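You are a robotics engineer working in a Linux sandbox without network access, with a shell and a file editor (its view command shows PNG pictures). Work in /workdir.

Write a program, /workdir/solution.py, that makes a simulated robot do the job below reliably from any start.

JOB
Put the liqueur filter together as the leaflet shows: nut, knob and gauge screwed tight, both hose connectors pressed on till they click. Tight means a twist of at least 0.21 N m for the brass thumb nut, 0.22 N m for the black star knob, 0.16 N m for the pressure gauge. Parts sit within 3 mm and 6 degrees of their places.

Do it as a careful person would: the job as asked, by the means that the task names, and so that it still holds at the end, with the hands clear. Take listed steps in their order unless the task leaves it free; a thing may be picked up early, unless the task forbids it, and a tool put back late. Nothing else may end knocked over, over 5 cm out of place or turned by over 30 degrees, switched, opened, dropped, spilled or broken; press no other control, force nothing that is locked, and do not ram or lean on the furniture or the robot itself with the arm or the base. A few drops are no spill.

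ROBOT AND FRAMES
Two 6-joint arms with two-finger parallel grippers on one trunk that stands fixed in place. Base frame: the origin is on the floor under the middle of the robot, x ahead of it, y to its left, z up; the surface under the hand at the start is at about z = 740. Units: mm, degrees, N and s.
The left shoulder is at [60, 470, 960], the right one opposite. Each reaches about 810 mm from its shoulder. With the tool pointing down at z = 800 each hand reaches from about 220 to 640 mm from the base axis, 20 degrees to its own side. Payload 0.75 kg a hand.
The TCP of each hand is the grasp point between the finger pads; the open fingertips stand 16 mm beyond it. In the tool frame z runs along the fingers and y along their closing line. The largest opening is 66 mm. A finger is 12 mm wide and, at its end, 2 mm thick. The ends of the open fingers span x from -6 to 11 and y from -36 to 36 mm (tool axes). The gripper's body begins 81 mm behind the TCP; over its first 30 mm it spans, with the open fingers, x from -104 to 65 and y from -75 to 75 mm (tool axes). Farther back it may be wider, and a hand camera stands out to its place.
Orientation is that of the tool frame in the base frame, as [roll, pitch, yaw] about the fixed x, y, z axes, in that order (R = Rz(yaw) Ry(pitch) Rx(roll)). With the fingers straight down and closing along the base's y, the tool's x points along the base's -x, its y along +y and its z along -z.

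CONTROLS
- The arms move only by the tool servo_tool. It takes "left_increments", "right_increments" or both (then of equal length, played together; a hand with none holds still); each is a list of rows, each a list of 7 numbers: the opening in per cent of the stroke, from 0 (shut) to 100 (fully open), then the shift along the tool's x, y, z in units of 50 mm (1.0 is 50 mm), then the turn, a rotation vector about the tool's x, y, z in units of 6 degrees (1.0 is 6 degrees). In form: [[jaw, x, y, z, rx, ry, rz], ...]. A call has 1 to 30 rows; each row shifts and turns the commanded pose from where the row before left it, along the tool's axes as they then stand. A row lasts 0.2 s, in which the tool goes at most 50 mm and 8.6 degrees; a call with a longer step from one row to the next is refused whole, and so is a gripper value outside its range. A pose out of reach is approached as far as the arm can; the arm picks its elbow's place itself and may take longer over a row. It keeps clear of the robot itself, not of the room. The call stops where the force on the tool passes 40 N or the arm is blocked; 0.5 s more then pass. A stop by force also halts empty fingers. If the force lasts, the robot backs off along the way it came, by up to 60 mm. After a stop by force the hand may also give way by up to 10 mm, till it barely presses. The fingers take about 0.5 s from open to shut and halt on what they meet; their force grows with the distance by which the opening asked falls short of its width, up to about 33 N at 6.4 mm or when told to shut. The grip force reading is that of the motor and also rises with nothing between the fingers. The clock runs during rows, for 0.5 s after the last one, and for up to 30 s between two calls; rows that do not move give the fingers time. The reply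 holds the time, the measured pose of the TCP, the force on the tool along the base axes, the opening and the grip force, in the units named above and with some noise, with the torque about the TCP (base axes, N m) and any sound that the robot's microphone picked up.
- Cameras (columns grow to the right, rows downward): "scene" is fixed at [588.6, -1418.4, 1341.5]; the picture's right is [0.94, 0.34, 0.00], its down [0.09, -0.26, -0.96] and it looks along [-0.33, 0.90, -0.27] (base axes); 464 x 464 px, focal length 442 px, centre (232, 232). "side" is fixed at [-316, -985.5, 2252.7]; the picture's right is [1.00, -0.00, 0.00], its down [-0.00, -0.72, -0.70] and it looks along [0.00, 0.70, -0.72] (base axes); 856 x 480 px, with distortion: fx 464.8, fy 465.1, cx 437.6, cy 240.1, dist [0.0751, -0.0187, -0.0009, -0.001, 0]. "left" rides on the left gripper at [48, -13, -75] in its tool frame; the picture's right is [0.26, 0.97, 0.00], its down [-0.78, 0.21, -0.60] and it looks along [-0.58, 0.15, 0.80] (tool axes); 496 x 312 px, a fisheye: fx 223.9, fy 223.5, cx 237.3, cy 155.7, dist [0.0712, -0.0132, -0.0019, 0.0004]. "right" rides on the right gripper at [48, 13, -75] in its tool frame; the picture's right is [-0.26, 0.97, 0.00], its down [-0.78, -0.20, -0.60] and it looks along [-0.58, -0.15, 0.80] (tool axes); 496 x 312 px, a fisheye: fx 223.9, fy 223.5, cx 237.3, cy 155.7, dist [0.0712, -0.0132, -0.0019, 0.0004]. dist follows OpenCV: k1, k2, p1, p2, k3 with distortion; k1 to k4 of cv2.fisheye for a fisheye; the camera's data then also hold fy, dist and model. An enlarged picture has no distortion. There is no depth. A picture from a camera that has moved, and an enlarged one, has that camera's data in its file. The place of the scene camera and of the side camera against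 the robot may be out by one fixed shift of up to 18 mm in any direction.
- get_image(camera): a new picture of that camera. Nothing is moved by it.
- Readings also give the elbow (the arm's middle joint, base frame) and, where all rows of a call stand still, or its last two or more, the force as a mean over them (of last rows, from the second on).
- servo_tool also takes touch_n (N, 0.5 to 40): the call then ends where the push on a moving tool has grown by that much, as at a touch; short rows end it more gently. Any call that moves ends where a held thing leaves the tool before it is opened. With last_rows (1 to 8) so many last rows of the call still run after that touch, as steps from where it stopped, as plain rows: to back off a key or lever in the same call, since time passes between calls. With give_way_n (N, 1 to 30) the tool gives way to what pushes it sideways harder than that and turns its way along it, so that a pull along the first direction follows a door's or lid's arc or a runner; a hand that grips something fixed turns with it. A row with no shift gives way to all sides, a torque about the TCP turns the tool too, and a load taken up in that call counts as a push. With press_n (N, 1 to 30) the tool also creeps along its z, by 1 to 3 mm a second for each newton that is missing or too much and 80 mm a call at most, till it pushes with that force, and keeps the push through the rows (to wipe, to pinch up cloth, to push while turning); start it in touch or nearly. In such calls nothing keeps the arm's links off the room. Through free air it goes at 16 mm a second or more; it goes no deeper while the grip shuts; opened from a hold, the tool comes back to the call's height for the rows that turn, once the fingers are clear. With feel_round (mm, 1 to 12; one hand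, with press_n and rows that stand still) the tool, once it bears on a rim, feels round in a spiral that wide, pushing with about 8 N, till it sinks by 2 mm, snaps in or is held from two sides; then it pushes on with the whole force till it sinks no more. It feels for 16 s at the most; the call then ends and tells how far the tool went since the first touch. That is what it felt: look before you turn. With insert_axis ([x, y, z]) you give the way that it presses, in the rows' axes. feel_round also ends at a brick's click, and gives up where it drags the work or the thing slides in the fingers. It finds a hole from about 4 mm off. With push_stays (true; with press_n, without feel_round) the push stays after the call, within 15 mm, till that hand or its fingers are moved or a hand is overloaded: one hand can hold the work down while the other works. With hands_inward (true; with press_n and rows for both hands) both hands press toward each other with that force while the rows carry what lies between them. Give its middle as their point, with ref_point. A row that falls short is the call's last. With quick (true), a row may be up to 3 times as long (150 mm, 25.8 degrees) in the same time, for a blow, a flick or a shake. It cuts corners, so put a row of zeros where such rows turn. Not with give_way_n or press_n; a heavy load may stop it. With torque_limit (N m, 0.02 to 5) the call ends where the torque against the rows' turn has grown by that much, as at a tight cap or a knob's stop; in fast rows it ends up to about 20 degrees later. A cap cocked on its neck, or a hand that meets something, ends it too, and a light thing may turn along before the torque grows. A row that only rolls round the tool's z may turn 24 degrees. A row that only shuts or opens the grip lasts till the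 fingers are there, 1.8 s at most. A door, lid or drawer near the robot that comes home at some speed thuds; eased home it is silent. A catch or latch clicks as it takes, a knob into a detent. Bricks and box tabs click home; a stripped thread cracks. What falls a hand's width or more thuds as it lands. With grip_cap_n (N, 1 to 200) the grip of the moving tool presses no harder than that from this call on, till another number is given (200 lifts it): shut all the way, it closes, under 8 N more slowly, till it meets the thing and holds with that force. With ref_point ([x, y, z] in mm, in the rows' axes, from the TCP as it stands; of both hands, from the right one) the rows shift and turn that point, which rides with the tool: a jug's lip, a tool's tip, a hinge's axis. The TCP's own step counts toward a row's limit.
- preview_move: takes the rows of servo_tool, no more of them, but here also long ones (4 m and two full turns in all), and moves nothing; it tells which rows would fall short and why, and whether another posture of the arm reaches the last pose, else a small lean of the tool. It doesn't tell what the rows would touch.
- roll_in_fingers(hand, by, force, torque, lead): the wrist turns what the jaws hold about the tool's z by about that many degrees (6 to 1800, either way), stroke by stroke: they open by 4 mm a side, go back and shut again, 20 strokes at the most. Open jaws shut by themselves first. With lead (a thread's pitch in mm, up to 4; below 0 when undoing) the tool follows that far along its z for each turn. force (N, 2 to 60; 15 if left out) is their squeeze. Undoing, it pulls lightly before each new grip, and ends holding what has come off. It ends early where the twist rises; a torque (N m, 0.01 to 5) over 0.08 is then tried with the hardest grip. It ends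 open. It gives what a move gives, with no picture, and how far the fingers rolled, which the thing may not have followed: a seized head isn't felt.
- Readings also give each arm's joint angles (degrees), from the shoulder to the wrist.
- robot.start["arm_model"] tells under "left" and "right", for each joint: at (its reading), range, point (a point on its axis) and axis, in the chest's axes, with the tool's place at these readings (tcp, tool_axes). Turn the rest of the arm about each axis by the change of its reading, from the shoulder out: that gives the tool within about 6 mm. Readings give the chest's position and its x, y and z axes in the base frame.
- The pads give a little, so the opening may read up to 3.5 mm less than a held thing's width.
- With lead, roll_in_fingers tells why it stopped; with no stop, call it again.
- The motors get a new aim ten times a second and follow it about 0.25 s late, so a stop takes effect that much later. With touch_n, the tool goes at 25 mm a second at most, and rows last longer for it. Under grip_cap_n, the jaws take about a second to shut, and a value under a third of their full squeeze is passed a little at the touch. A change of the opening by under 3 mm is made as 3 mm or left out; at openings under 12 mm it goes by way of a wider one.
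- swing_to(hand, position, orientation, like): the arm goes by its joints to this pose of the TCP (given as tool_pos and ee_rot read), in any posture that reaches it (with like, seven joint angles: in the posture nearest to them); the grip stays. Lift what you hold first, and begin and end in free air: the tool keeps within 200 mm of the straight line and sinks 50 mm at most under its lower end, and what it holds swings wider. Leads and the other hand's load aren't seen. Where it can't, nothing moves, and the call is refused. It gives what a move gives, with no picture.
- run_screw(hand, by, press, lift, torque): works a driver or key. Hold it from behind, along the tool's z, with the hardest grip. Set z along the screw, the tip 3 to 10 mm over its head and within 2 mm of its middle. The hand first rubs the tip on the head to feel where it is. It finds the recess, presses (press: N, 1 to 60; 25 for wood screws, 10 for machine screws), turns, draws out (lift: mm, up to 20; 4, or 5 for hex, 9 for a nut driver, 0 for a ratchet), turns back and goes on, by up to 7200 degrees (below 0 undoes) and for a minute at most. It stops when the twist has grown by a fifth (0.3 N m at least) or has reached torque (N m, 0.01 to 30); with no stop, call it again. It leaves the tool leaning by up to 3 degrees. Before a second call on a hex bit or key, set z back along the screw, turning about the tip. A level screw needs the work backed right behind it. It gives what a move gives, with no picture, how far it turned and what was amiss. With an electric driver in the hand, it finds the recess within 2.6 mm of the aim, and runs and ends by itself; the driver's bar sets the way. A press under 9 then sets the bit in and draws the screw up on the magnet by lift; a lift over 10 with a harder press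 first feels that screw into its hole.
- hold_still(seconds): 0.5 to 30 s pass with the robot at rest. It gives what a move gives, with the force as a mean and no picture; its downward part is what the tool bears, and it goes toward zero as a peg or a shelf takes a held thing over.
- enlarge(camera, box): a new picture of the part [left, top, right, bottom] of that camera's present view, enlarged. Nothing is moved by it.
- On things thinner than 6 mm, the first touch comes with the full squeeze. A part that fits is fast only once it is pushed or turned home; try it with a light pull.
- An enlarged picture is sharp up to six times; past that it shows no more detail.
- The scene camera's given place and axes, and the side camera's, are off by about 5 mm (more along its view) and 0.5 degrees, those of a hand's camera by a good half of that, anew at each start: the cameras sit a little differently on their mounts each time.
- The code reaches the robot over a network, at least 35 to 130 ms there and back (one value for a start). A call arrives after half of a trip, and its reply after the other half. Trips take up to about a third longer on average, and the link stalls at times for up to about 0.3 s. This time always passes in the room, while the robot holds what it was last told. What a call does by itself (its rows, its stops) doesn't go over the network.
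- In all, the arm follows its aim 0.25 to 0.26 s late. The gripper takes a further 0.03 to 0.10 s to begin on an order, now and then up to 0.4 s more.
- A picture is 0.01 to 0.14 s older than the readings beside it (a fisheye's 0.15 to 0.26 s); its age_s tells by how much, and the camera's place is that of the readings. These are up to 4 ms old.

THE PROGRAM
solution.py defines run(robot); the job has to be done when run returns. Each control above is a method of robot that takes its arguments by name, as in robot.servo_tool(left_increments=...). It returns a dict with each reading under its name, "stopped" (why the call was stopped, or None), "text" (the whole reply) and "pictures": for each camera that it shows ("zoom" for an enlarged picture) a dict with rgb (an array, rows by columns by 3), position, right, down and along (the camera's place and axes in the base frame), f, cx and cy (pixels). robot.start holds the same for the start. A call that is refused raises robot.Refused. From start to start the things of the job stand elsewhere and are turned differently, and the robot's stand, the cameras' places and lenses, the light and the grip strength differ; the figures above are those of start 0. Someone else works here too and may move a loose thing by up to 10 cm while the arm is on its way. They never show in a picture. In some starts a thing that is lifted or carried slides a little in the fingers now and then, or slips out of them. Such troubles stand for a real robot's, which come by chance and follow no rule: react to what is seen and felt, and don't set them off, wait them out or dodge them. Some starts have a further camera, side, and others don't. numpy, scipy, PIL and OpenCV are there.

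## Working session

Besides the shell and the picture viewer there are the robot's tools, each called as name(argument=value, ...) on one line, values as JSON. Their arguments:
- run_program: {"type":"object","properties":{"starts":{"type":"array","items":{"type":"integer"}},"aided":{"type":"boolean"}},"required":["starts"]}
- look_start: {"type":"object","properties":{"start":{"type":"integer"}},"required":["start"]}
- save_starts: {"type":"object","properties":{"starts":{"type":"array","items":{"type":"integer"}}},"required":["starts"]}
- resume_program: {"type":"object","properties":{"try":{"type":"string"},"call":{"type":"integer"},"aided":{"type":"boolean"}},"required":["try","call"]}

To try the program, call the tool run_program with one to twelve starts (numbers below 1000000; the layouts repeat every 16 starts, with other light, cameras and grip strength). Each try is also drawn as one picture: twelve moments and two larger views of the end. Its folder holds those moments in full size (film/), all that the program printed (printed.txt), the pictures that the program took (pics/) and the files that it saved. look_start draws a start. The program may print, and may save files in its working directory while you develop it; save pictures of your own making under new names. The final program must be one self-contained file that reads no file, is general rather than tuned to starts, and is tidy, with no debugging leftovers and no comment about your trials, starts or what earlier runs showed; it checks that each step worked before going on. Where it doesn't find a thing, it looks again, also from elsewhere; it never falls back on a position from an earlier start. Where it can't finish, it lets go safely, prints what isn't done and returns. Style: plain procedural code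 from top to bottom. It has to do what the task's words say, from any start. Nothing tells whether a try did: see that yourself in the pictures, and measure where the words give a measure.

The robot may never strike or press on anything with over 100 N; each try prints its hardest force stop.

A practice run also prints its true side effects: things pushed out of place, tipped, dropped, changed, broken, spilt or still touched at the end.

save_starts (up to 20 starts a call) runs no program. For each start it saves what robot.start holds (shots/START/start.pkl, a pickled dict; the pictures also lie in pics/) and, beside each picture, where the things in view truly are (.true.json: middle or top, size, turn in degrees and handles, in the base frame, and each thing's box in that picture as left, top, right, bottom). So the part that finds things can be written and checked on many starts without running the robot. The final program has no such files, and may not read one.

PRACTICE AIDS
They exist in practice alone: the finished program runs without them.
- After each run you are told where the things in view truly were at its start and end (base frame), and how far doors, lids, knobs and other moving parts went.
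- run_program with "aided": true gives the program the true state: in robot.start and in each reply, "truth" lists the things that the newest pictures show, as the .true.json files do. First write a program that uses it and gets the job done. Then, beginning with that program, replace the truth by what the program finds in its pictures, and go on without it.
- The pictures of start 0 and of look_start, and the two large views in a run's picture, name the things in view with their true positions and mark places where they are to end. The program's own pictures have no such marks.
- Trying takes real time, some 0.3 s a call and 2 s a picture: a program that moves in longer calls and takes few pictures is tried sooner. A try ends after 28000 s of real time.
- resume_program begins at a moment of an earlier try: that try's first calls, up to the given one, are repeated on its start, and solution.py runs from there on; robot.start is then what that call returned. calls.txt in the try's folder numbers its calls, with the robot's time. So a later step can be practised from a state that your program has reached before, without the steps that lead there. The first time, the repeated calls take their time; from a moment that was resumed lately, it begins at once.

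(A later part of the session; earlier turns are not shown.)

run_program(starts=[1023,2001,2003,2004,2006,3009,3011,3012,3014,4005,4011,4014])

```text
start 1023: the program ran to its end; ended at 1474 s after 899 calls; force stops 0; side effects: none; picture: runs/043_start1023/film.png
truly, at the start (base frame, mm): filter base middle [348.0, -27.0, 819.0], turned 177.0 degrees; red seal ring middle [278.0, 222.0, 749.0], turned -96.0 degrees; blue spacer disc middle [411.0, 313.0, 754.0], turned 125.0 degrees; brown filter pad middle [430.0, 154.0, 754.0], turned -11.0 degrees; blue spacer disc middle [540.0, 101.0, 754.0], turned 17.0 degrees; yellow filter pad middle [510.0, 215.0, 754.0], turned -90.0 degrees; blue spacer disc middle [428.0, 215.0, 754.0], turned -90.0 degrees; white filter pad middle [542.0, 276.0, 754.0], turned -3.0 degrees; blue spacer disc middle [346.0, 135.0, 754.0], turned -90.0 degrees; clear filter bell middle [518.0, -191.0, 804.0], turned -71.0 degrees; brass thumb nut middle [381.0, -220.0, 755.0], turned 114.0 degrees; black star knob middle [483.0, -416.0, 750.0], turned -89.0 degrees; pressure gauge middle [313.0, -250.0, 765.0], turned -7.0 degrees; red hose connector middle [329.0, -172.0, 751.0], turned 103.0 degrees; blue hose connector middle [307.0, -305.0, 760.0], turned 19.0 degrees; fittings board middle [428.0, -275.0, 749.0], turned -90.0 degrees
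truly, at the end (base frame, mm): filter base middle [347.0, -27.0, 819.0], turned 177.0 degrees; red seal ring middle [347.0, -27.0, 770.0], turned -26.0 degrees; blue spacer disc middle [347.0, -27.0, 797.0], turned 142.0 degrees; brown filter pad middle [347.0, -27.0, 787.0], turned -90.0 degrees; blue spacer disc middle [347.0, -27.0, 817.0], turned -37.0 degrees; yellow filter pad middle [347.0, -28.0, 807.0], turned -151.0 degrees; blue spacer disc middle [347.0, -28.0, 777.0], turned -114.0 degrees; white filter pad middle [347.0, -28.0, 827.0], turned -45.0 degrees; blue spacer disc middle [347.0, -27.0, 837.0], turned -72.0 degrees; clear filter bell middle [347.0, -26.0, 829.0], turned 16.0 degrees; brass thumb nut middle [347.0, -27.0, 848.0], turned 103.0 degrees; black star knob middle [347.0, -27.0, 895.0], turned -115.0 degrees; pressure gauge middle [280.0, -56.0, 782.0], turned -28.0 degrees; red hose connector middle [414.0, -2.0, 789.0], turned 30.0 degrees; blue hose connector middle [283.0, 4.0, 789.0], turned 33.0 degrees; fittings board middle [428.0, -275.0, 749.0], turned -90.0 degrees

start 2001: the program ran to its end; ended at 347 s after 134 calls; force stops 0; side effects: none; picture: runs/043_start2001/film.png
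truly, at the start (base frame, mm): filter base middle [426.0, -144.0, 819.0], turned 33.0 degrees; red seal ring middle [396.0, 115.0, 753.0], turned -90.0 degrees; blue spacer disc middle [519.0, 185.0, 754.0], turned 167.0 degrees; brown filter pad middle [478.0, 35.0, 754.0], turned -90.0 degrees; blue spacer disc middle [547.0, 10.0, 754.0], turned -62.0 degrees; yellow filter pad middle [538.0, 118.0, 754.0], turned -2.0 degrees; blue spacer disc middle [478.0, 115.0, 754.0], turned -90.0 degrees; white filter pad middle [539.0, 280.0, 745.0], turned -28.0 degrees; blue spacer disc middle [379.0, 0.0, 754.0], turned -57.0 degrees; clear filter bell middle [529.0, -371.0, 804.0], turned -44.0 degrees; brass thumb nut middle [342.0, -356.0, 752.0], turned -83.0 degrees; black star knob middle [430.0, -508.0, 750.0], turned 62.0 degrees; pressure gauge middle [413.0, -265.0, 760.0], turned -179.0 degrees; red hose connector middle [424.0, -388.0, 760.0], turned -38.0 degrees; blue hose connector middle [474.0, -234.0, 751.0], turned -66.0 degrees; disc board middle [478.0, 115.0, 744.0], turned -90.0 degrees
truly, at the end (base frame, mm): filter base middle [426.0, -144.0, 819.0], turned 33.0 degrees; red seal ring middle [418.0, -259.0, 744.0], turned -38.0 degrees; blue spacer disc middle [519.0, 185.0, 754.0], turned 167.0 degrees; brown filter pad middle [478.0, 35.0, 754.0], turned -90.0 degrees; blue spacer disc middle [547.0, 10.0, 754.0], turned -62.0 degrees; yellow filter pad middle [538.0, 118.0, 754.0], turned -2.0 degrees; blue spacer disc middle [478.0, 115.0, 754.0], turned -90.0 degrees; white filter pad middle [539.0, 280.0, 745.0], turned -28.0 degrees; blue spacer disc middle [379.0, 0.0, 754.0], turned -57.0 degrees; clear filter bell middle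 [529.0, -371.0, 804.0], turned -44.0 degrees; brass thumb nut middle [342.0, -356.0, 752.0], turned -83.0 degrees; black star knob middle [430.0, -508.0, 750.0], turned 62.0 degrees; pressure gauge middle [424.0, -264.0, 760.0], turned 177.0 degrees; red hose connector middle [424.0, -388.0, 760.0], turned -38.0 degrees; blue hose connector middle [474.0, -234.0, 751.0], turned -66.0 degrees; fittings board middle [478.0, -375.0, 749.0], turned -90.0 degrees
Not done: red seal ring, blue spacer disc, brown filter pad, blue spacer disc, yellow filter pad, blue spacer disc, white filter pad, blue spacer disc, brass thumb nut, clear filter bell, black star knob, pressure gauge, red hose connector, blue hose connector (no way was found to take it and bring it to its place).

start 2003: the program ran to its end; ended at 2228 s after 1612 calls; force stops 0; side effects: none; picture: runs/043_start2003/film.png
truly, at the start (base frame, mm): filter base middle [469.0, -63.0, 819.0], turned 11.0 degrees; red seal ring middle [446.0, 215.0, 753.0], turned -90.0 degrees; blue spacer disc middle [534.0, 373.0, 745.0], turned 60.0 degrees; brown filter pad middle [535.0, 97.0, 754.0], turned -1.0 degrees; blue spacer disc middle [631.0, 108.0, 754.0], turned -132.0 degrees; yellow filter pad middle [610.0, 215.0, 754.0], turned -90.0 degrees; blue spacer disc middle [528.0, 215.0, 754.0], turned -90.0 degrees; white filter pad middle [520.0, 295.0, 754.0], turned 33.0 degrees; blue spacer disc middle [449.0, 117.0, 754.0], turned -102.0 degrees; clear filter bell middle [599.0, -240.0, 804.0], turned -89.0 degrees; brass thumb nut middle [498.0, -234.0, 755.0], turned 51.0 degrees; black star knob middle [529.0, -354.0, 759.0], turned -107.0 degrees; pressure gauge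 middle [601.0, -320.0, 765.0], turned -89.0 degrees; red hose connector middle [401.0, -289.0, 760.0], turned 53.0 degrees; blue hose connector middle [407.0, -339.0, 760.0], turned -41.0 degrees; disc board middle [528.0, 215.0, 744.0], turned -90.0 degrees
truly, at the end (base frame, mm): filter base middle [466.0, -60.0, 819.0], turned 14.0 degrees; red seal ring middle [466.0, -61.0, 770.0], turned 100.0 degrees; blue spacer disc middle [466.0, -59.0, 837.0], turned -50.0 degrees; brown filter pad middle [467.0, -60.0, 787.0], turned 21.0 degrees; blue spacer disc middle [467.0, -60.0, 777.0], turned -169.0 degrees; yellow filter pad middle [466.0, -60.0, 807.0], turned -141.0 degrees; blue spacer disc middle [466.0, -60.0, 817.0], turned -146.0 degrees; white filter pad middle [466.0, -59.0, 827.0], turned -145.0 degrees; blue spacer disc middle [466.0, -59.0, 797.0], turned -173.0 degrees; clear filter bell middle [467.0, -60.0, 829.0], turned -115.0 degrees; brass thumb nut middle [466.0, -60.0, 848.0], turned 4.0 degrees; black star knob middle [466.0, -60.0, 895.0], turned -164.0 degrees; pressure gauge middle [523.0, -13.0, 782.0], turned -128.0 degrees; red hose connector middle [409.0, -103.0, 789.0], turned 142.0 degrees; blue hose connector middle [537.0, -72.0, 789.0], turned -69.0 degrees; fittings board middle [517.0, -282.0, 749.0], turned -89.0 degrees

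start 2004: the program ran to its end; ended at 1854 s after 1311 calls; force stops 0; side effects: none; picture: runs/043_start2004/film.png
truly, at the start (base frame, mm): filter base middle [451.0, -35.0, 819.0], turned -100.0 degrees; red seal ring middle [380.0, 208.0, 753.0], turned -91.0 degrees; blue spacer disc middle [525.0, 344.0, 751.0], turned -57.0 degrees; brown filter pad middle [470.0, 112.0, 754.0], turned 151.0 degrees; blue spacer disc middle [608.0, 109.0, 752.0], turned 132.0 degrees; yellow filter pad middle [531.0, 211.0, 754.0], turned -92.0 degrees; blue spacer disc middle [453.0, 211.0, 754.0], turned -15.0 degrees; white filter pad middle [424.0, 391.0, 745.0], turned 72.0 degrees; blue spacer disc middle [372.0, 119.0, 754.0], turned -155.0 degrees; clear filter bell middle [545.0, -86.0, 768.0], turned -27.0 degrees; brass thumb nut middle [369.0, -218.0, 755.0], turned 179.0 degrees; black star knob middle [402.0, -370.0, 755.0], turned 62.0 degrees; pressure gauge middle [592.0, -343.0, 765.0], turned 2.0 degrees; red hose connector middle [455.0, -285.0, 760.0], turned -23.0 degrees; blue hose connector middle [403.0, -266.0, 760.0], turned 94.0 degrees; disc board middle [478.0, 215.0, 744.0], turned -90.0 degrees
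truly, at the end (base frame, mm): filter base middle [451.0, -35.0, 819.0], turned -100.0 degrees; red seal ring middle [451.0, -35.0, 770.0], turned -35.0 degrees; blue spacer disc middle [451.0, -36.0, 797.0], turned -174.0 degrees; brown filter pad middle [451.0, -35.0, 787.0], turned 110.0 degrees; blue spacer disc middle [450.0, -35.0, 777.0], turned 149.0 degrees; yellow filter pad middle [451.0, -36.0, 807.0], turned -83.0 degrees; blue spacer disc middle [451.0, -36.0, 817.0], turned -94.0 degrees; white filter pad middle [450.0, -35.0, 827.0], turned 147.0 degrees; blue spacer disc middle [451.0, -36.0, 837.0], turned -109.0 degrees; clear filter bell middle [452.0, -36.0, 829.0], turned -178.0 degrees; brass thumb nut middle [451.0, -35.0, 848.0], turned 156.0 degrees; black star knob middle [451.0, -35.0, 895.0], turned -128.0 degrees; pressure gauge middle [471.0, -106.0, 782.0], turned 81.0 degrees; red hose connector middle [435.0, 35.0, 789.0], turned -174.0 degrees; blue hose connector middle [411.0, -96.0, 789.0], turned 124.0 degrees; fittings board middle [478.0, -275.0, 749.0], turned -90.0 degrees

start 2006: the program ran to its end; ended at 1604 s after 1113 calls; force stops 0; side effects: none; picture: runs/043_start2006/film.png
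truly, at the start (base frame, mm): filter base middle [399.0, -15.0, 819.0], turned 1.0 degrees; red seal ring middle [349.0, 300.0, 752.0], turned -85.0 degrees; blue spacer disc middle [404.0, 442.0, 745.0], turned 136.0 degrees; brown filter pad middle [488.0, 199.0, 754.0], turned -17.0 degrees; blue spacer disc middle [555.0, 213.0, 754.0], turned -4.0 degrees; yellow filter pad middle [575.0, 284.0, 754.0], turned 132.0 degrees; blue spacer disc middle [494.0, 289.0, 754.0], turned 92.0 degrees; white filter pad middle [509.0, 445.0, 745.0], turned -39.0 degrees; blue spacer disc middle [382.0, 178.0, 754.0], turned -25.0 degrees; clear filter bell middle [293.0, -320.0, 769.0], turned -65.0 degrees; brass thumb nut middle [592.0, -275.0, 755.0], turned 18.0 degrees; black star knob middle [453.0, -281.0, 759.0], turned -67.0 degrees; pressure gauge middle [556.0, -196.0, 765.0], turned -33.0 degrees; red hose connector middle [574.0, -133.0, 753.0], turned 140.0 degrees; blue hose connector middle [500.0, -133.0, 753.0], turned 35.0 degrees; fittings board middle [478.0, -225.0, 749.0], turned -90.0 degrees
truly, at the end (base frame, mm): filter base middle [398.0, -13.0, 819.0], turned 3.0 degrees; red seal ring middle [398.0, -13.0, 770.0], turned 67.0 degrees; blue spacer disc middle [398.0, -14.0, 817.0], turned 132.0 degrees; brown filter pad middle [399.0, -13.0, 787.0], turned 88.0 degrees; blue spacer disc middle [398.0, -13.0, 837.0], turned -19.0 degrees; yellow filter pad middle [398.0, -13.0, 807.0], turned 144.0 degrees; blue spacer disc middle [398.0, -13.0, 777.0], turned 50.0 degrees; white filter pad middle [398.0, -13.0, 827.0], turned -8.0 degrees; blue spacer disc middle [397.0, -13.0, 797.0], turned -106.0 degrees; clear filter bell middle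 [397.0, -14.0, 829.0], turned 19.0 degrees; brass thumb nut middle [398.0, -13.0, 848.0], turned 100.0 degrees; black star knob middle [398.0, -13.0, 895.0], turned 1.0 degrees; pressure gauge middle [462.0, 22.0, 782.0], turned 3.0 degrees; red hose connector middle [333.0, -44.0, 789.0], turned -179.0 degrees; blue hose connector middle [464.0, -37.0, 789.0], turned -103.0 degrees; disc board middle [478.0, 265.0, 744.0], turned -90.0 degrees

start 3009: the program ran to its end; ended at 1737 s after 1140 calls; force stops 0; side effects: none; picture: runs/043_start3009/film.png
truly, at the start (base frame, mm): filter base middle [426.0, -145.0, 819.0], turned 33.0 degrees; red seal ring middle [396.0, 115.0, 753.0], turned -90.0 degrees; blue spacer disc middle [519.0, 185.0, 754.0], turned 167.0 degrees; brown filter pad middle [478.0, 35.0, 754.0], turned -90.0 degrees; blue spacer disc middle [547.0, 10.0, 754.0], turned -62.0 degrees; yellow filter pad middle [538.0, 118.0, 754.0], turned -2.0 degrees; blue spacer disc middle [478.0, 115.0, 754.0], turned -90.0 degrees; white filter pad middle [539.0, 280.0, 745.0], turned -28.0 degrees; blue spacer disc middle [379.0, 0.0, 754.0], turned -57.0 degrees; clear filter bell middle [529.0, -371.0, 804.0], turned -44.0 degrees; brass thumb nut middle [342.0, -356.0, 752.0], turned -83.0 degrees; black star knob middle [429.0, -508.0, 750.0], turned 62.0 degrees; pressure gauge middle [413.0, -265.0, 760.0], turned -179.0 degrees; red hose connector middle [424.0, -388.0, 760.0], turned -38.0 degrees; blue hose connector middle [474.0, -235.0, 751.0], turned -66.0 degrees; disc board middle [478.0, 115.0, 744.0], turned -90.0 degrees
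truly, at the end (base frame, mm): filter base middle [426.0, -144.0, 819.0], turned 33.0 degrees; red seal ring middle [425.0, -144.0, 770.0], turned -57.0 degrees; blue spacer disc middle [426.0, -144.0, 797.0], turned 179.0 degrees; brown filter pad middle [426.0, -144.0, 787.0], turned -108.0 degrees; blue spacer disc middle [426.0, -144.0, 817.0], turned -88.0 degrees; yellow filter pad middle [426.0, -144.0, 807.0], turned 12.0 degrees; blue spacer disc middle [426.0, -144.0, 777.0], turned -145.0 degrees; white filter pad middle [426.0, -144.0, 827.0], turned 42.0 degrees; blue spacer disc middle [426.0, -143.0, 837.0], turned -97.0 degrees; clear filter bell middle [426.0, -143.0, 829.0], turned -20.0 degrees; brass thumb nut middle [426.0, -144.0, 848.0], turned -138.0 degrees; black star knob middle [426.0, -144.0, 895.0], turned 65.0 degrees; pressure gauge middle [463.0, -81.0, 782.0], turned 23.0 degrees; red hose connector middle [386.0, -204.0, 789.0], turned -15.0 degrees; blue hose connector middle [496.0, -132.0, 789.0], turned -99.0 degrees; fittings board middle [478.0, -375.0, 749.0], turned -90.0 degrees

start 3011: the program ran to its end; ended at 2215 s after 1503 calls; force stops 0; side effects: none; picture: runs/043_start3011/film.png
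truly, at the start (base frame, mm): filter base middle [469.0, -63.0, 819.0], turned 11.0 degrees; red seal ring middle [446.0, 215.0, 753.0], turned -90.0 degrees; blue spacer disc middle [534.0, 373.0, 745.0], turned 60.0 degrees; brown filter pad middle [535.0, 97.0, 754.0], turned -1.0 degrees; blue spacer disc middle [631.0, 108.0, 754.0], turned -132.0 degrees; yellow filter pad middle [610.0, 215.0, 754.0], turned -90.0 degrees; blue spacer disc middle [528.0, 215.0, 754.0], turned -90.0 degrees; white filter pad middle [520.0, 295.0, 754.0], turned 33.0 degrees; blue spacer disc middle [449.0, 117.0, 754.0], turned -102.0 degrees; clear filter bell middle [599.0, -240.0, 804.0], turned -89.0 degrees; brass thumb nut middle [498.0, -234.0, 755.0], turned 51.0 degrees; black star knob middle [529.0, -354.0, 759.0], turned -107.0 degrees; pressure gauge middle [601.0, -320.0, 765.0], turned -89.0 degrees; red hose connector middle [401.0, -289.0, 760.0], turned 53.0 degrees; blue hose connector middle [407.0, -339.0, 760.0], turned -41.0 degrees; disc board middle [528.0, 215.0, 744.0], turned -90.0 degrees
truly, at the end (base frame, mm): filter base middle [467.0, -61.0, 819.0], turned 13.0 degrees; red seal ring middle [467.0, -61.0, 770.0], turned 104.0 degrees; blue spacer disc middle [467.0, -61.0, 837.0], turned -72.0 degrees; brown filter pad middle [467.0, -60.0, 787.0], turned 4.0 degrees; blue spacer disc middle [467.0, -61.0, 797.0], turned -173.0 degrees; yellow filter pad middle [467.0, -62.0, 807.0], turned -90.0 degrees; blue spacer disc middle [466.0, -60.0, 777.0], turned -157.0 degrees; white filter pad middle [467.0, -60.0, 827.0], turned -95.0 degrees; blue spacer disc middle [467.0, -60.0, 817.0], turned -158.0 degrees; clear filter bell middle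 [468.0, -61.0, 829.0], turned -114.0 degrees; brass thumb nut middle [467.0, -61.0, 848.0], turned -6.0 degrees; black star knob middle [467.0, -61.0, 895.0], turned -89.0 degrees; pressure gauge middle [524.0, -15.0, 782.0], turned -33.0 degrees; red hose connector middle [408.0, -103.0, 789.0], turned 143.0 degrees; blue hose connector middle [537.0, -74.0, 789.0], turned -71.0 degrees; fittings board middle [518.0, -281.0, 749.0], turned -89.0 degrees

start 3012: the program ran to its end; ended at 2106 s after 1208 calls; force stops 0; side effects: none; picture: runs/043_start3012/film.png
truly, at the start (base frame, mm): filter base middle [451.0, -35.0, 819.0], turned -100.0 degrees; red seal ring middle [380.0, 208.0, 753.0], turned -91.0 degrees; blue spacer disc middle [525.0, 344.0, 751.0], turned -57.0 degrees; brown filter pad middle [470.0, 112.0, 754.0], turned 151.0 degrees; blue spacer disc middle [608.0, 109.0, 752.0], turned 132.0 degrees; yellow filter pad middle [531.0, 211.0, 754.0], turned -92.0 degrees; blue spacer disc middle [453.0, 211.0, 754.0], turned -15.0 degrees; white filter pad middle [424.0, 392.0, 745.0], turned 72.0 degrees; blue spacer disc middle [372.0, 119.0, 754.0], turned -155.0 degrees; clear filter bell middle [545.0, -86.0, 768.0], turned -27.0 degrees; brass thumb nut middle [369.0, -218.0, 755.0], turned 179.0 degrees; black star knob middle [402.0, -370.0, 755.0], turned 62.0 degrees; pressure gauge middle [592.0, -343.0, 765.0], turned 2.0 degrees; red hose connector middle [456.0, -285.0, 760.0], turned -23.0 degrees; blue hose connector middle [403.0, -266.0, 760.0], turned 94.0 degrees; fittings board middle [478.0, -275.0, 749.0], turned -90.0 degrees
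truly, at the end (base frame, mm): filter base middle [451.0, -35.0, 819.0], turned -100.0 degrees; red seal ring middle [451.0, -35.0, 770.0], turned 63.0 degrees; blue spacer disc middle [450.0, -35.0, 797.0], turned 152.0 degrees; brown filter pad middle [451.0, -35.0, 787.0], turned 114.0 degrees; blue spacer disc middle [451.0, -36.0, 837.0], turned 82.0 degrees; yellow filter pad middle [450.0, -35.0, 807.0], turned -96.0 degrees; blue spacer disc middle [451.0, -36.0, 777.0], turned -63.0 degrees; white filter pad middle [450.0, -35.0, 827.0], turned 130.0 degrees; blue spacer disc middle [451.0, -36.0, 817.0], turned 141.0 degrees; clear filter bell middle [450.0, -35.0, 829.0], turned -139.0 degrees; brass thumb nut middle [451.0, -35.0, 848.0], turned -101.0 degrees; black star knob middle [451.0, -35.0, 895.0], turned -91.0 degrees; pressure gauge middle [471.0, -106.0, 782.0], turned 84.0 degrees; red hose connector middle [435.0, 35.0, 789.0], turned -177.0 degrees; blue hose connector middle [412.0, -95.0, 789.0], turned 126.0 degrees; fittings board middle [478.0, -275.0, 749.0], turned -90.0 degrees

start 3014: the program ran to its end; ended at 1728 s after 1165 calls; force stops 0; side effects: none; picture: runs/043_start3014/film.png
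truly, at the start (base frame, mm): filter base middle [399.0, -15.0, 819.0], turned 1.0 degrees; red seal ring middle [349.0, 300.0, 752.0], turned -85.0 degrees; blue spacer disc middle [404.0, 442.0, 745.0], turned 136.0 degrees; brown filter pad middle [488.0, 199.0, 754.0], turned -17.0 degrees; blue spacer disc middle [555.0, 213.0, 754.0], turned -4.0 degrees; yellow filter pad middle [575.0, 284.0, 754.0], turned 132.0 degrees; blue spacer disc middle [494.0, 289.0, 754.0], turned 92.0 degrees; white filter pad middle [509.0, 445.0, 745.0], turned -39.0 degrees; blue spacer disc middle [382.0, 178.0, 754.0], turned -25.0 degrees; clear filter bell middle [293.0, -320.0, 769.0], turned -65.0 degrees; brass thumb nut middle [592.0, -275.0, 755.0], turned 18.0 degrees; black star knob middle [453.0, -281.0, 759.0], turned -67.0 degrees; pressure gauge middle [556.0, -196.0, 765.0], turned -33.0 degrees; red hose connector middle [574.0, -133.0, 753.0], turned 140.0 degrees; blue hose connector middle [500.0, -133.0, 753.0], turned 35.0 degrees; fittings board middle [478.0, -225.0, 749.0], turned -90.0 degrees
truly, at the end (base frame, mm): filter base middle [398.0, -13.0, 819.0], turned 3.0 degrees; red seal ring middle [398.0, -13.0, 770.0], turned 74.0 degrees; blue spacer disc middle [398.0, -13.0, 777.0], turned 127.0 degrees; brown filter pad middle [398.0, -14.0, 787.0], turned -12.0 degrees; blue spacer disc middle [398.0, -13.0, 837.0], turned 39.0 degrees; yellow filter pad middle [397.0, -13.0, 807.0], turned 118.0 degrees; blue spacer disc middle [398.0, -13.0, 817.0], turned -103.0 degrees; white filter pad middle [398.0, -13.0, 827.0], turned -3.0 degrees; blue spacer disc middle [398.0, -14.0, 797.0], turned 7.0 degrees; clear filter bell middle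 [397.0, -13.0, 829.0], turned 154.0 degrees; brass thumb nut middle [398.0, -13.0, 848.0], turned 22.0 degrees; black star knob middle [398.0, -13.0, 895.0], turned -72.0 degrees; pressure gauge middle [462.0, 22.0, 782.0], turned 4.0 degrees; red hose connector middle [333.0, -44.0, 789.0], turned 173.0 degrees; blue hose connector middle [465.0, -39.0, 789.0], turned -103.0 degrees; disc board middle [478.0, 265.0, 744.0], turned -90.0 degrees

start 4005: the program ran to its end; ended at 1561 s after 982 calls; force stops 0; side effects: none; picture: runs/043_start4005/film.png
truly, at the start (base frame, mm): filter base middle [400.0, -147.0, 819.0], turned -137.0 degrees; red seal ring middle [279.0, 217.0, 749.0], turned -113.0 degrees; blue spacer disc middle [547.0, 254.0, 750.0], turned -128.0 degrees; brown filter pad middle [428.0, 35.0, 754.0], turned -90.0 degrees; blue spacer disc middle [510.0, 35.0, 754.0], turned -90.0 degrees; yellow filter pad middle [510.0, 115.0, 754.0], turned -90.0 degrees; blue spacer disc middle [421.0, 159.0, 754.0], turned -141.0 degrees; white filter pad middle [400.0, 274.0, 745.0], turned -163.0 degrees; blue spacer disc middle [360.0, 23.0, 754.0], turned 115.0 degrees; clear filter bell middle [459.0, -315.0, 804.0], turned 84.0 degrees; brass thumb nut middle [398.0, -290.0, 755.0], turned -161.0 degrees; black star knob middle [428.0, -450.0, 759.0], turned -60.0 degrees; pressure gauge middle [493.0, -409.0, 765.0], turned -100.0 degrees; red hose connector middle [256.0, -317.0, 750.0], turned -15.0 degrees; blue hose connector middle [554.0, -274.0, 751.0], turned 61.0 degrees; fittings board middle [426.0, -374.0, 749.0], turned -95.0 degrees
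truly, at the end (base frame, mm): filter base middle [400.0, -148.0, 819.0], turned -137.0 degrees; red seal ring middle [400.0, -148.0, 770.0], turned -6.0 degrees; blue spacer disc middle [401.0, -147.0, 817.0], turned 77.0 degrees; brown filter pad middle [401.0, -148.0, 787.0], turned -87.0 degrees; blue spacer disc middle [400.0, -148.0, 837.0], turned -52.0 degrees; yellow filter pad middle [400.0, -147.0, 807.0], turned -165.0 degrees; blue spacer disc middle [401.0, -147.0, 797.0], turned 119.0 degrees; white filter pad middle [401.0, -148.0, 827.0], turned -107.0 degrees; blue spacer disc middle [400.0, -147.0, 777.0], turned 137.0 degrees; clear filter bell middle [401.0, -147.0, 829.0], turned 71.0 degrees; brass thumb nut middle [400.0, -148.0, 848.0], turned -142.0 degrees; black star knob middle [400.0, -148.0, 895.0], turned -57.0 degrees; pressure gauge middle [373.0, -216.0, 782.0], turned -87.0 degrees; red hose connector middle [430.0, -82.0, 789.0], turned 57.0 degrees; blue hose connector middle [333.0, -172.0, 790.0], turned 29.0 degrees; fittings board middle [426.0, -374.0, 749.0], turned -95.0 degrees

start 4011: the program ran to its end; ended at 2072 s after 1288 calls; force stops 0; side effects: none; picture: runs/043_start4011/film.png
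truly, at the start (base frame, mm): filter base middle [456.0, -16.0, 819.0], turned 174.0 degrees; red seal ring middle [388.0, 260.0, 753.0], turned 158.0 degrees; blue spacer disc middle [490.0, 388.0, 753.0], turned -140.0 degrees; brown filter pad middle [478.0, 185.0, 754.0], turned -90.0 degrees; blue spacer disc middle [596.0, 176.0, 754.0], turned -35.0 degrees; yellow filter pad middle [560.0, 265.0, 754.0], turned -90.0 degrees; blue spacer disc middle [483.0, 302.0, 754.0], turned -74.0 degrees; white filter pad middle [396.0, 345.0, 754.0], turned -90.0 degrees; blue spacer disc middle [371.0, 170.0, 754.0], turned 126.0 degrees; clear filter bell middle [588.0, -53.0, 769.0], turned 153.0 degrees; brass thumb nut middle [494.0, -171.0, 755.0], turned -81.0 degrees; black star knob middle [452.0, -290.0, 759.0], turned -134.0 degrees; pressure gauge middle [545.0, -281.0, 765.0], turned -135.0 degrees; red hose connector middle [425.0, -160.0, 760.0], turned -135.0 degrees; blue hose connector middle [369.0, -149.0, 760.0], turned -35.0 degrees; disc board middle [478.0, 265.0, 744.0], turned -90.0 degrees
truly, at the end (base frame, mm): filter base middle [456.0, -16.0, 819.0], turned 174.0 degrees; red seal ring middle [457.0, -16.0, 770.0], turned -156.0 degrees; blue spacer disc middle [457.0, -16.0, 777.0], turned 69.0 degrees; brown filter pad middle [455.0, -15.0, 787.0], turned -59.0 degrees; blue spacer disc middle [455.0, -16.0, 817.0], turned 1.0 degrees; yellow filter pad middle [455.0, -15.0, 807.0], turned -164.0 degrees; blue spacer disc middle [456.0, -16.0, 797.0], turned -142.0 degrees; white filter pad middle [456.0, -16.0, 827.0], turned -60.0 degrees; blue spacer disc middle [455.0, -16.0, 837.0], turned -142.0 degrees; clear filter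 bell middle [455.0, -16.0, 829.0], turned 70.0 degrees; brass thumb nut middle [456.0, -16.0, 848.0], turned -41.0 degrees; black star knob middle [456.0, -16.0, 895.0], turned -116.0 degrees; pressure gauge middle [387.0, -40.0, 782.0], turned -60.0 degrees; red hose connector middle [525.0, 5.0, 789.0], turned -67.0 degrees; blue hose connector middle [393.0, 21.0, 789.0], turned 160.0 degrees; disc board middle [478.0, 265.0, 744.0], turned -90.0 degrees

start 4014: the program ran to its end; ended at 1639 s after 1058 calls; force stops 0; side effects: none; picture: runs/043_start4014/film.png
truly, at the start (base frame, mm): filter base middle [419.0, 33.0, 819.0], turned 167.0 degrees; red seal ring middle [396.0, 265.0, 753.0], turned -90.0 degrees; blue spacer disc middle [404.0, 342.0, 754.0], turned 130.0 degrees; brown filter pad middle [459.0, 160.0, 754.0], turned -90.0 degrees; blue spacer disc middle [587.0, 174.0, 754.0], turned 59.0 degrees; yellow filter pad middle [319.0, 380.0, 745.0], turned -180.0 degrees; blue spacer disc middle [496.0, 301.0, 754.0], turned 150.0 degrees; white filter pad middle [583.0, 441.0, 745.0], turned 38.0 degrees; blue spacer disc middle [375.0, 160.0, 754.0], turned -8.0 degrees; clear filter bell middle [624.0, -88.0, 768.0], turned 150.0 degrees; brass thumb nut middle [368.0, -229.0, 755.0], turned 92.0 degrees; black star knob middle [453.0, -292.0, 759.0], turned 135.0 degrees; pressure gauge middle [509.0, -178.0, 765.0], turned 13.0 degrees; red hose connector middle [422.0, -142.0, 760.0], turned 25.0 degrees; blue hose connector middle [374.0, -328.0, 750.0], turned -75.0 degrees; disc board middle [478.0, 265.0, 744.0], turned -90.0 degrees
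truly, at the end (base frame, mm): filter base middle [419.0, 34.0, 819.0], turned 167.0 degrees; red seal ring middle [419.0, 34.0, 770.0], turned -45.0 degrees; blue spacer disc middle [418.0, 33.0, 797.0], turned 15.0 degrees; brown filter pad middle [419.0, 33.0, 787.0], turned 177.0 degrees; blue spacer disc middle [418.0, 34.0, 817.0], turned 14.0 degrees; yellow filter pad middle [419.0, 33.0, 807.0], turned 74.0 degrees; blue spacer disc middle [419.0, 34.0, 777.0], turned 21.0 degrees; white filter pad middle [418.0, 34.0, 827.0], turned 180.0 degrees; blue spacer disc middle [419.0, 34.0, 837.0], turned -40.0 degrees; clear filter bell middle [420.0, 34.0, 829.0], turned 84.0 degrees; brass thumb nut middle [419.0, 34.0, 848.0], turned 53.0 degrees; black star knob middle [419.0, 34.0, 895.0], turned 97.0 degrees; pressure gauge middle [347.0, 18.0, 782.0], turned 26.0 degrees; red hose connector middle [489.0, 46.0, 789.0], turned -75.0 degrees; blue hose connector middle [361.0, 77.0, 789.0], turned -148.0 degrees; disc board middle [478.0, 265.0, 744.0], turned -90.0 degrees
```

```bash
cd /workdir; cut -c1-220 runs/043_start2001/log.txt | tail -n 60; grep -E "TROUBLE|SLIP|PUT False|GONE|FOUND|NUDGE|BASE None" runs/043_*/log.txt | grep -v start2001 | sed 's/runs.043_start//; s/.log.txt//' | cut -c1-170
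```

```text
SURVEY 101.2 []
STATE 0 call 91
PLAN red seal ring right lean -40.0 z8.0 open 26 cost 8.9 stop None
  92 133s l travel<park<take_turn r4 T[238.6 612.2 267. ] F[ 1.  0. -1.] Tz-0.03 w66.1  
  93 138s r travel<close_in<take r25 T[106.8 181.8  63.9] F[-3. -3.  1.] Tz-0.02 w25.9  
LOOK red seal ring m0.69 s0.81 moved[ 0.8 -0.6  1.2] 
  95 140s r glide<close_in<take r5 T[127.3 200.7  38.3] F[-4. -4.  1.] Tz-0.02 w25.9  
LOOK red seal ring m0.52 s0.80 moved[-0.7  1.3 -1.4] 
  97 143s r glide<close_in<take r7 T[132.8 210.9  24.3] F[-3. -5.  2.] Tz-0.01 w25.9  
  98 144s r set_jaw<take<deliver r4 T[134.1 211.1  24.9] F[-4. -5.  2.] Tz0.01 w5.6  
  99 146s r glide<take<deliver r7 P[115.  232.9  12.4] F[ 3.  3. -2.] Tz-0.04 w5.6  
  100 148s r glide<rise<lift_clear r6 P[115.1 232.2  50.1] F[ 4.  5. -2.] Tz0.01 w5.6  
HAND True m0.41 s0.97 G[ -0.  -26.7  14. ] ax[ 0.64  0.05 -0.77] 
TROUBLE it slipped out of the fingers send<travel<hover
SLIP stopped in row 19 (right hand): the held thing left the tool; the commanded pose is now the measured one 0.0 thud [ 438. -239.  931.]
  104 154s r set_jaw<free_hands r3 T[-42.6 -86.5 191.6] F[-1. -0. -0.] Tz-0.01 w10.1  
  105 156s r glide<leave<free_hands r6 T[ -35.4 -128.2  240.1] F[-5. -1. -1.] Tz-0.04 w10.1  
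  106 159s r travel<look_down_on<find_base r12 T[-41.8 -20.1 328.7] F[-0.  0. -1.] Tz0.03 w10.1  
  107 161s r set_jaw<look_down_on<find_base r3 T[-41.6 -20.1 329. ] F[ 0.  0. -2.] Tz0.04 w66.1  
  109 163s r travel<look_down_on<look_round r6 T[-45.4 -87.7 293.4] F[-0.  0.  1.] Tz0.05 w66.1  
  111 167s r travel<look_down_on<look_round r16 T[   9.8 -154.3  257. ] F[-5. -2. -2.] Tz0.07 w66.1  
FOUND red seal ring [ 418. -258.  744.] [ 0. -0.  1.]
TROUBLE no way was found to take it and bring it to its place plan_carry<take<deliver
  113 188s r bear<relax<free_hands r4 T[   8.7 -154.1  256.5] F[1. 1. 1.] Tz0.04 w66.1  
  114 190s r glide<leave<free_hands r7 T[ -21.3 -149.6  309.6] F[ 2.  1. -1.] Tz0.01 w66.1  
  115 192s r travel<look_down_on<find_base r5 T[-13.8 -48.8 358. ] F[4. 3. 2.] Tz-0.03 w66.1  
TROUBLE no way was found to take it and bring it to its place plan_carry<take<deliver
  117 215s r bear<relax<free_hands r4 T[-12.4 -48.8 358.3] F[2. 2. 1.] Tz-0.06 w66.1  
  118 217s r glide<leave<free_hands r7 T[-47.  -49.4 420.8] F[ 0.  0. -2.] Tz0.05 w66.1  
  119 218s r travel<look_down_on<find_base r5 T[-12.3 -48.2 355.3] F[0. 0. 0.] Tz0.00 w66.1  
TROUBLE no way was found to take it and bring it to its place plan_carry<take<deliver
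  121 241s r glide<leave<free_hands r7 T[-45.2 -50.  414.3] F[ 0. -0. -2.] Tz0.01 w66.1  
  122 243s r travel<look_down_on<find_base r5 T[-12.5 -48.  356.2] F[0. 0. 1.] Tz-0.05 w66.1  
TROUBLE no way was found to take it and bring it to its place plan_carry<take<deliver
  124 267s r glide<leave<free_hands r7 T[-45.1 -50.2 414.5] F[-0. -0. -2.] Tz-0.00 w66.1  
  125 269s r travel<look_down_on<find_base r5 T[-12.8 -49.4 356.4] F[0. 0. 1.] Tz-0.03 w66.1  
TROUBLE no way was found to take it and bring it to its place plan_carry<take<deliver
  127 292s r glide<leave<free_hands r7 T[-45.2 -52.3 416. ] F[-1. -1. -2.] Tz0.07 w66.1  
  128 294s r travel<look_down_on<find_base r5 T[-13.8 -50.1 355. ] F[0. 0. 1.] Tz-0.03 w66.1  
TROUBLE no way was found to take it and bring it to its place plan_carry<take<deliver
  130 318s r glide<leave<free_hands r7 T[-45.3 -52.2 411.8] F[ 0. -0. -1.] Tz0.03 w66.1  
  131 320s r travel<look_down_on<find_base r5 T[-13.8 -47.8 358.4] F[ 1. -0.  1.] Tz-0.04 w66.1  
TROUBLE no way was found to take it and bring it to its place plan_carry<take<deliver
  133 343s r glide<leave<free_hands r7 T[-45.1 -48.8 414.5] F[ 0. -0. -2.] Tz0.03 w66.1  
  134 347s r travel<park<stand_clear r19 T[-311.4 -222.4  272.7] F[ 3. -0.  1.] Tz-0.04 w66.1  
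END 347.3
1023:LOOK brass thumb nut m0.00 s0.00 GONE
1023:FOUND brass thumb nut [ 443. -279.  756.] [-0. -0.  1.]
2003:PUT False 108.9 drop 14
3009:TROUBLE it slipped out of the fingers send<travel<hover
3009:SLIP stopped in row 4 (right hand): the held thing left the tool; the commanded pose is now the measured one 0.0 None [ 344. -323.  836.]
3009:FOUND brass thumb nut [ 338. -391.  747.] [ 0. -0.  1.]
3011:PUT False 109.2 drop 14
3011:TROUBLE a pose is out of reach glide<line_up<put_on
3011:PUT False 110.2 drop 8
3011:TROUBLE it slipped out of the fingers send<travel<put_down
3011:SLIP stopped in row 3 (right hand): the held thing left the tool; the commanded pose is now the measured one 0.0 None [ 571. -257.  866.]
3011:FOUND pressure gauge [ 582. -322.  770.] [-0.96 -0.26 -0.05]
3012:PUT False 107.2 drop 14
3014:TROUBLE it did not click press_home<fit_in
4011:PUT False 110.9 drop 8
4011:TROUBLE it isn't between the fingers check_grip<set_upright<press_home
```

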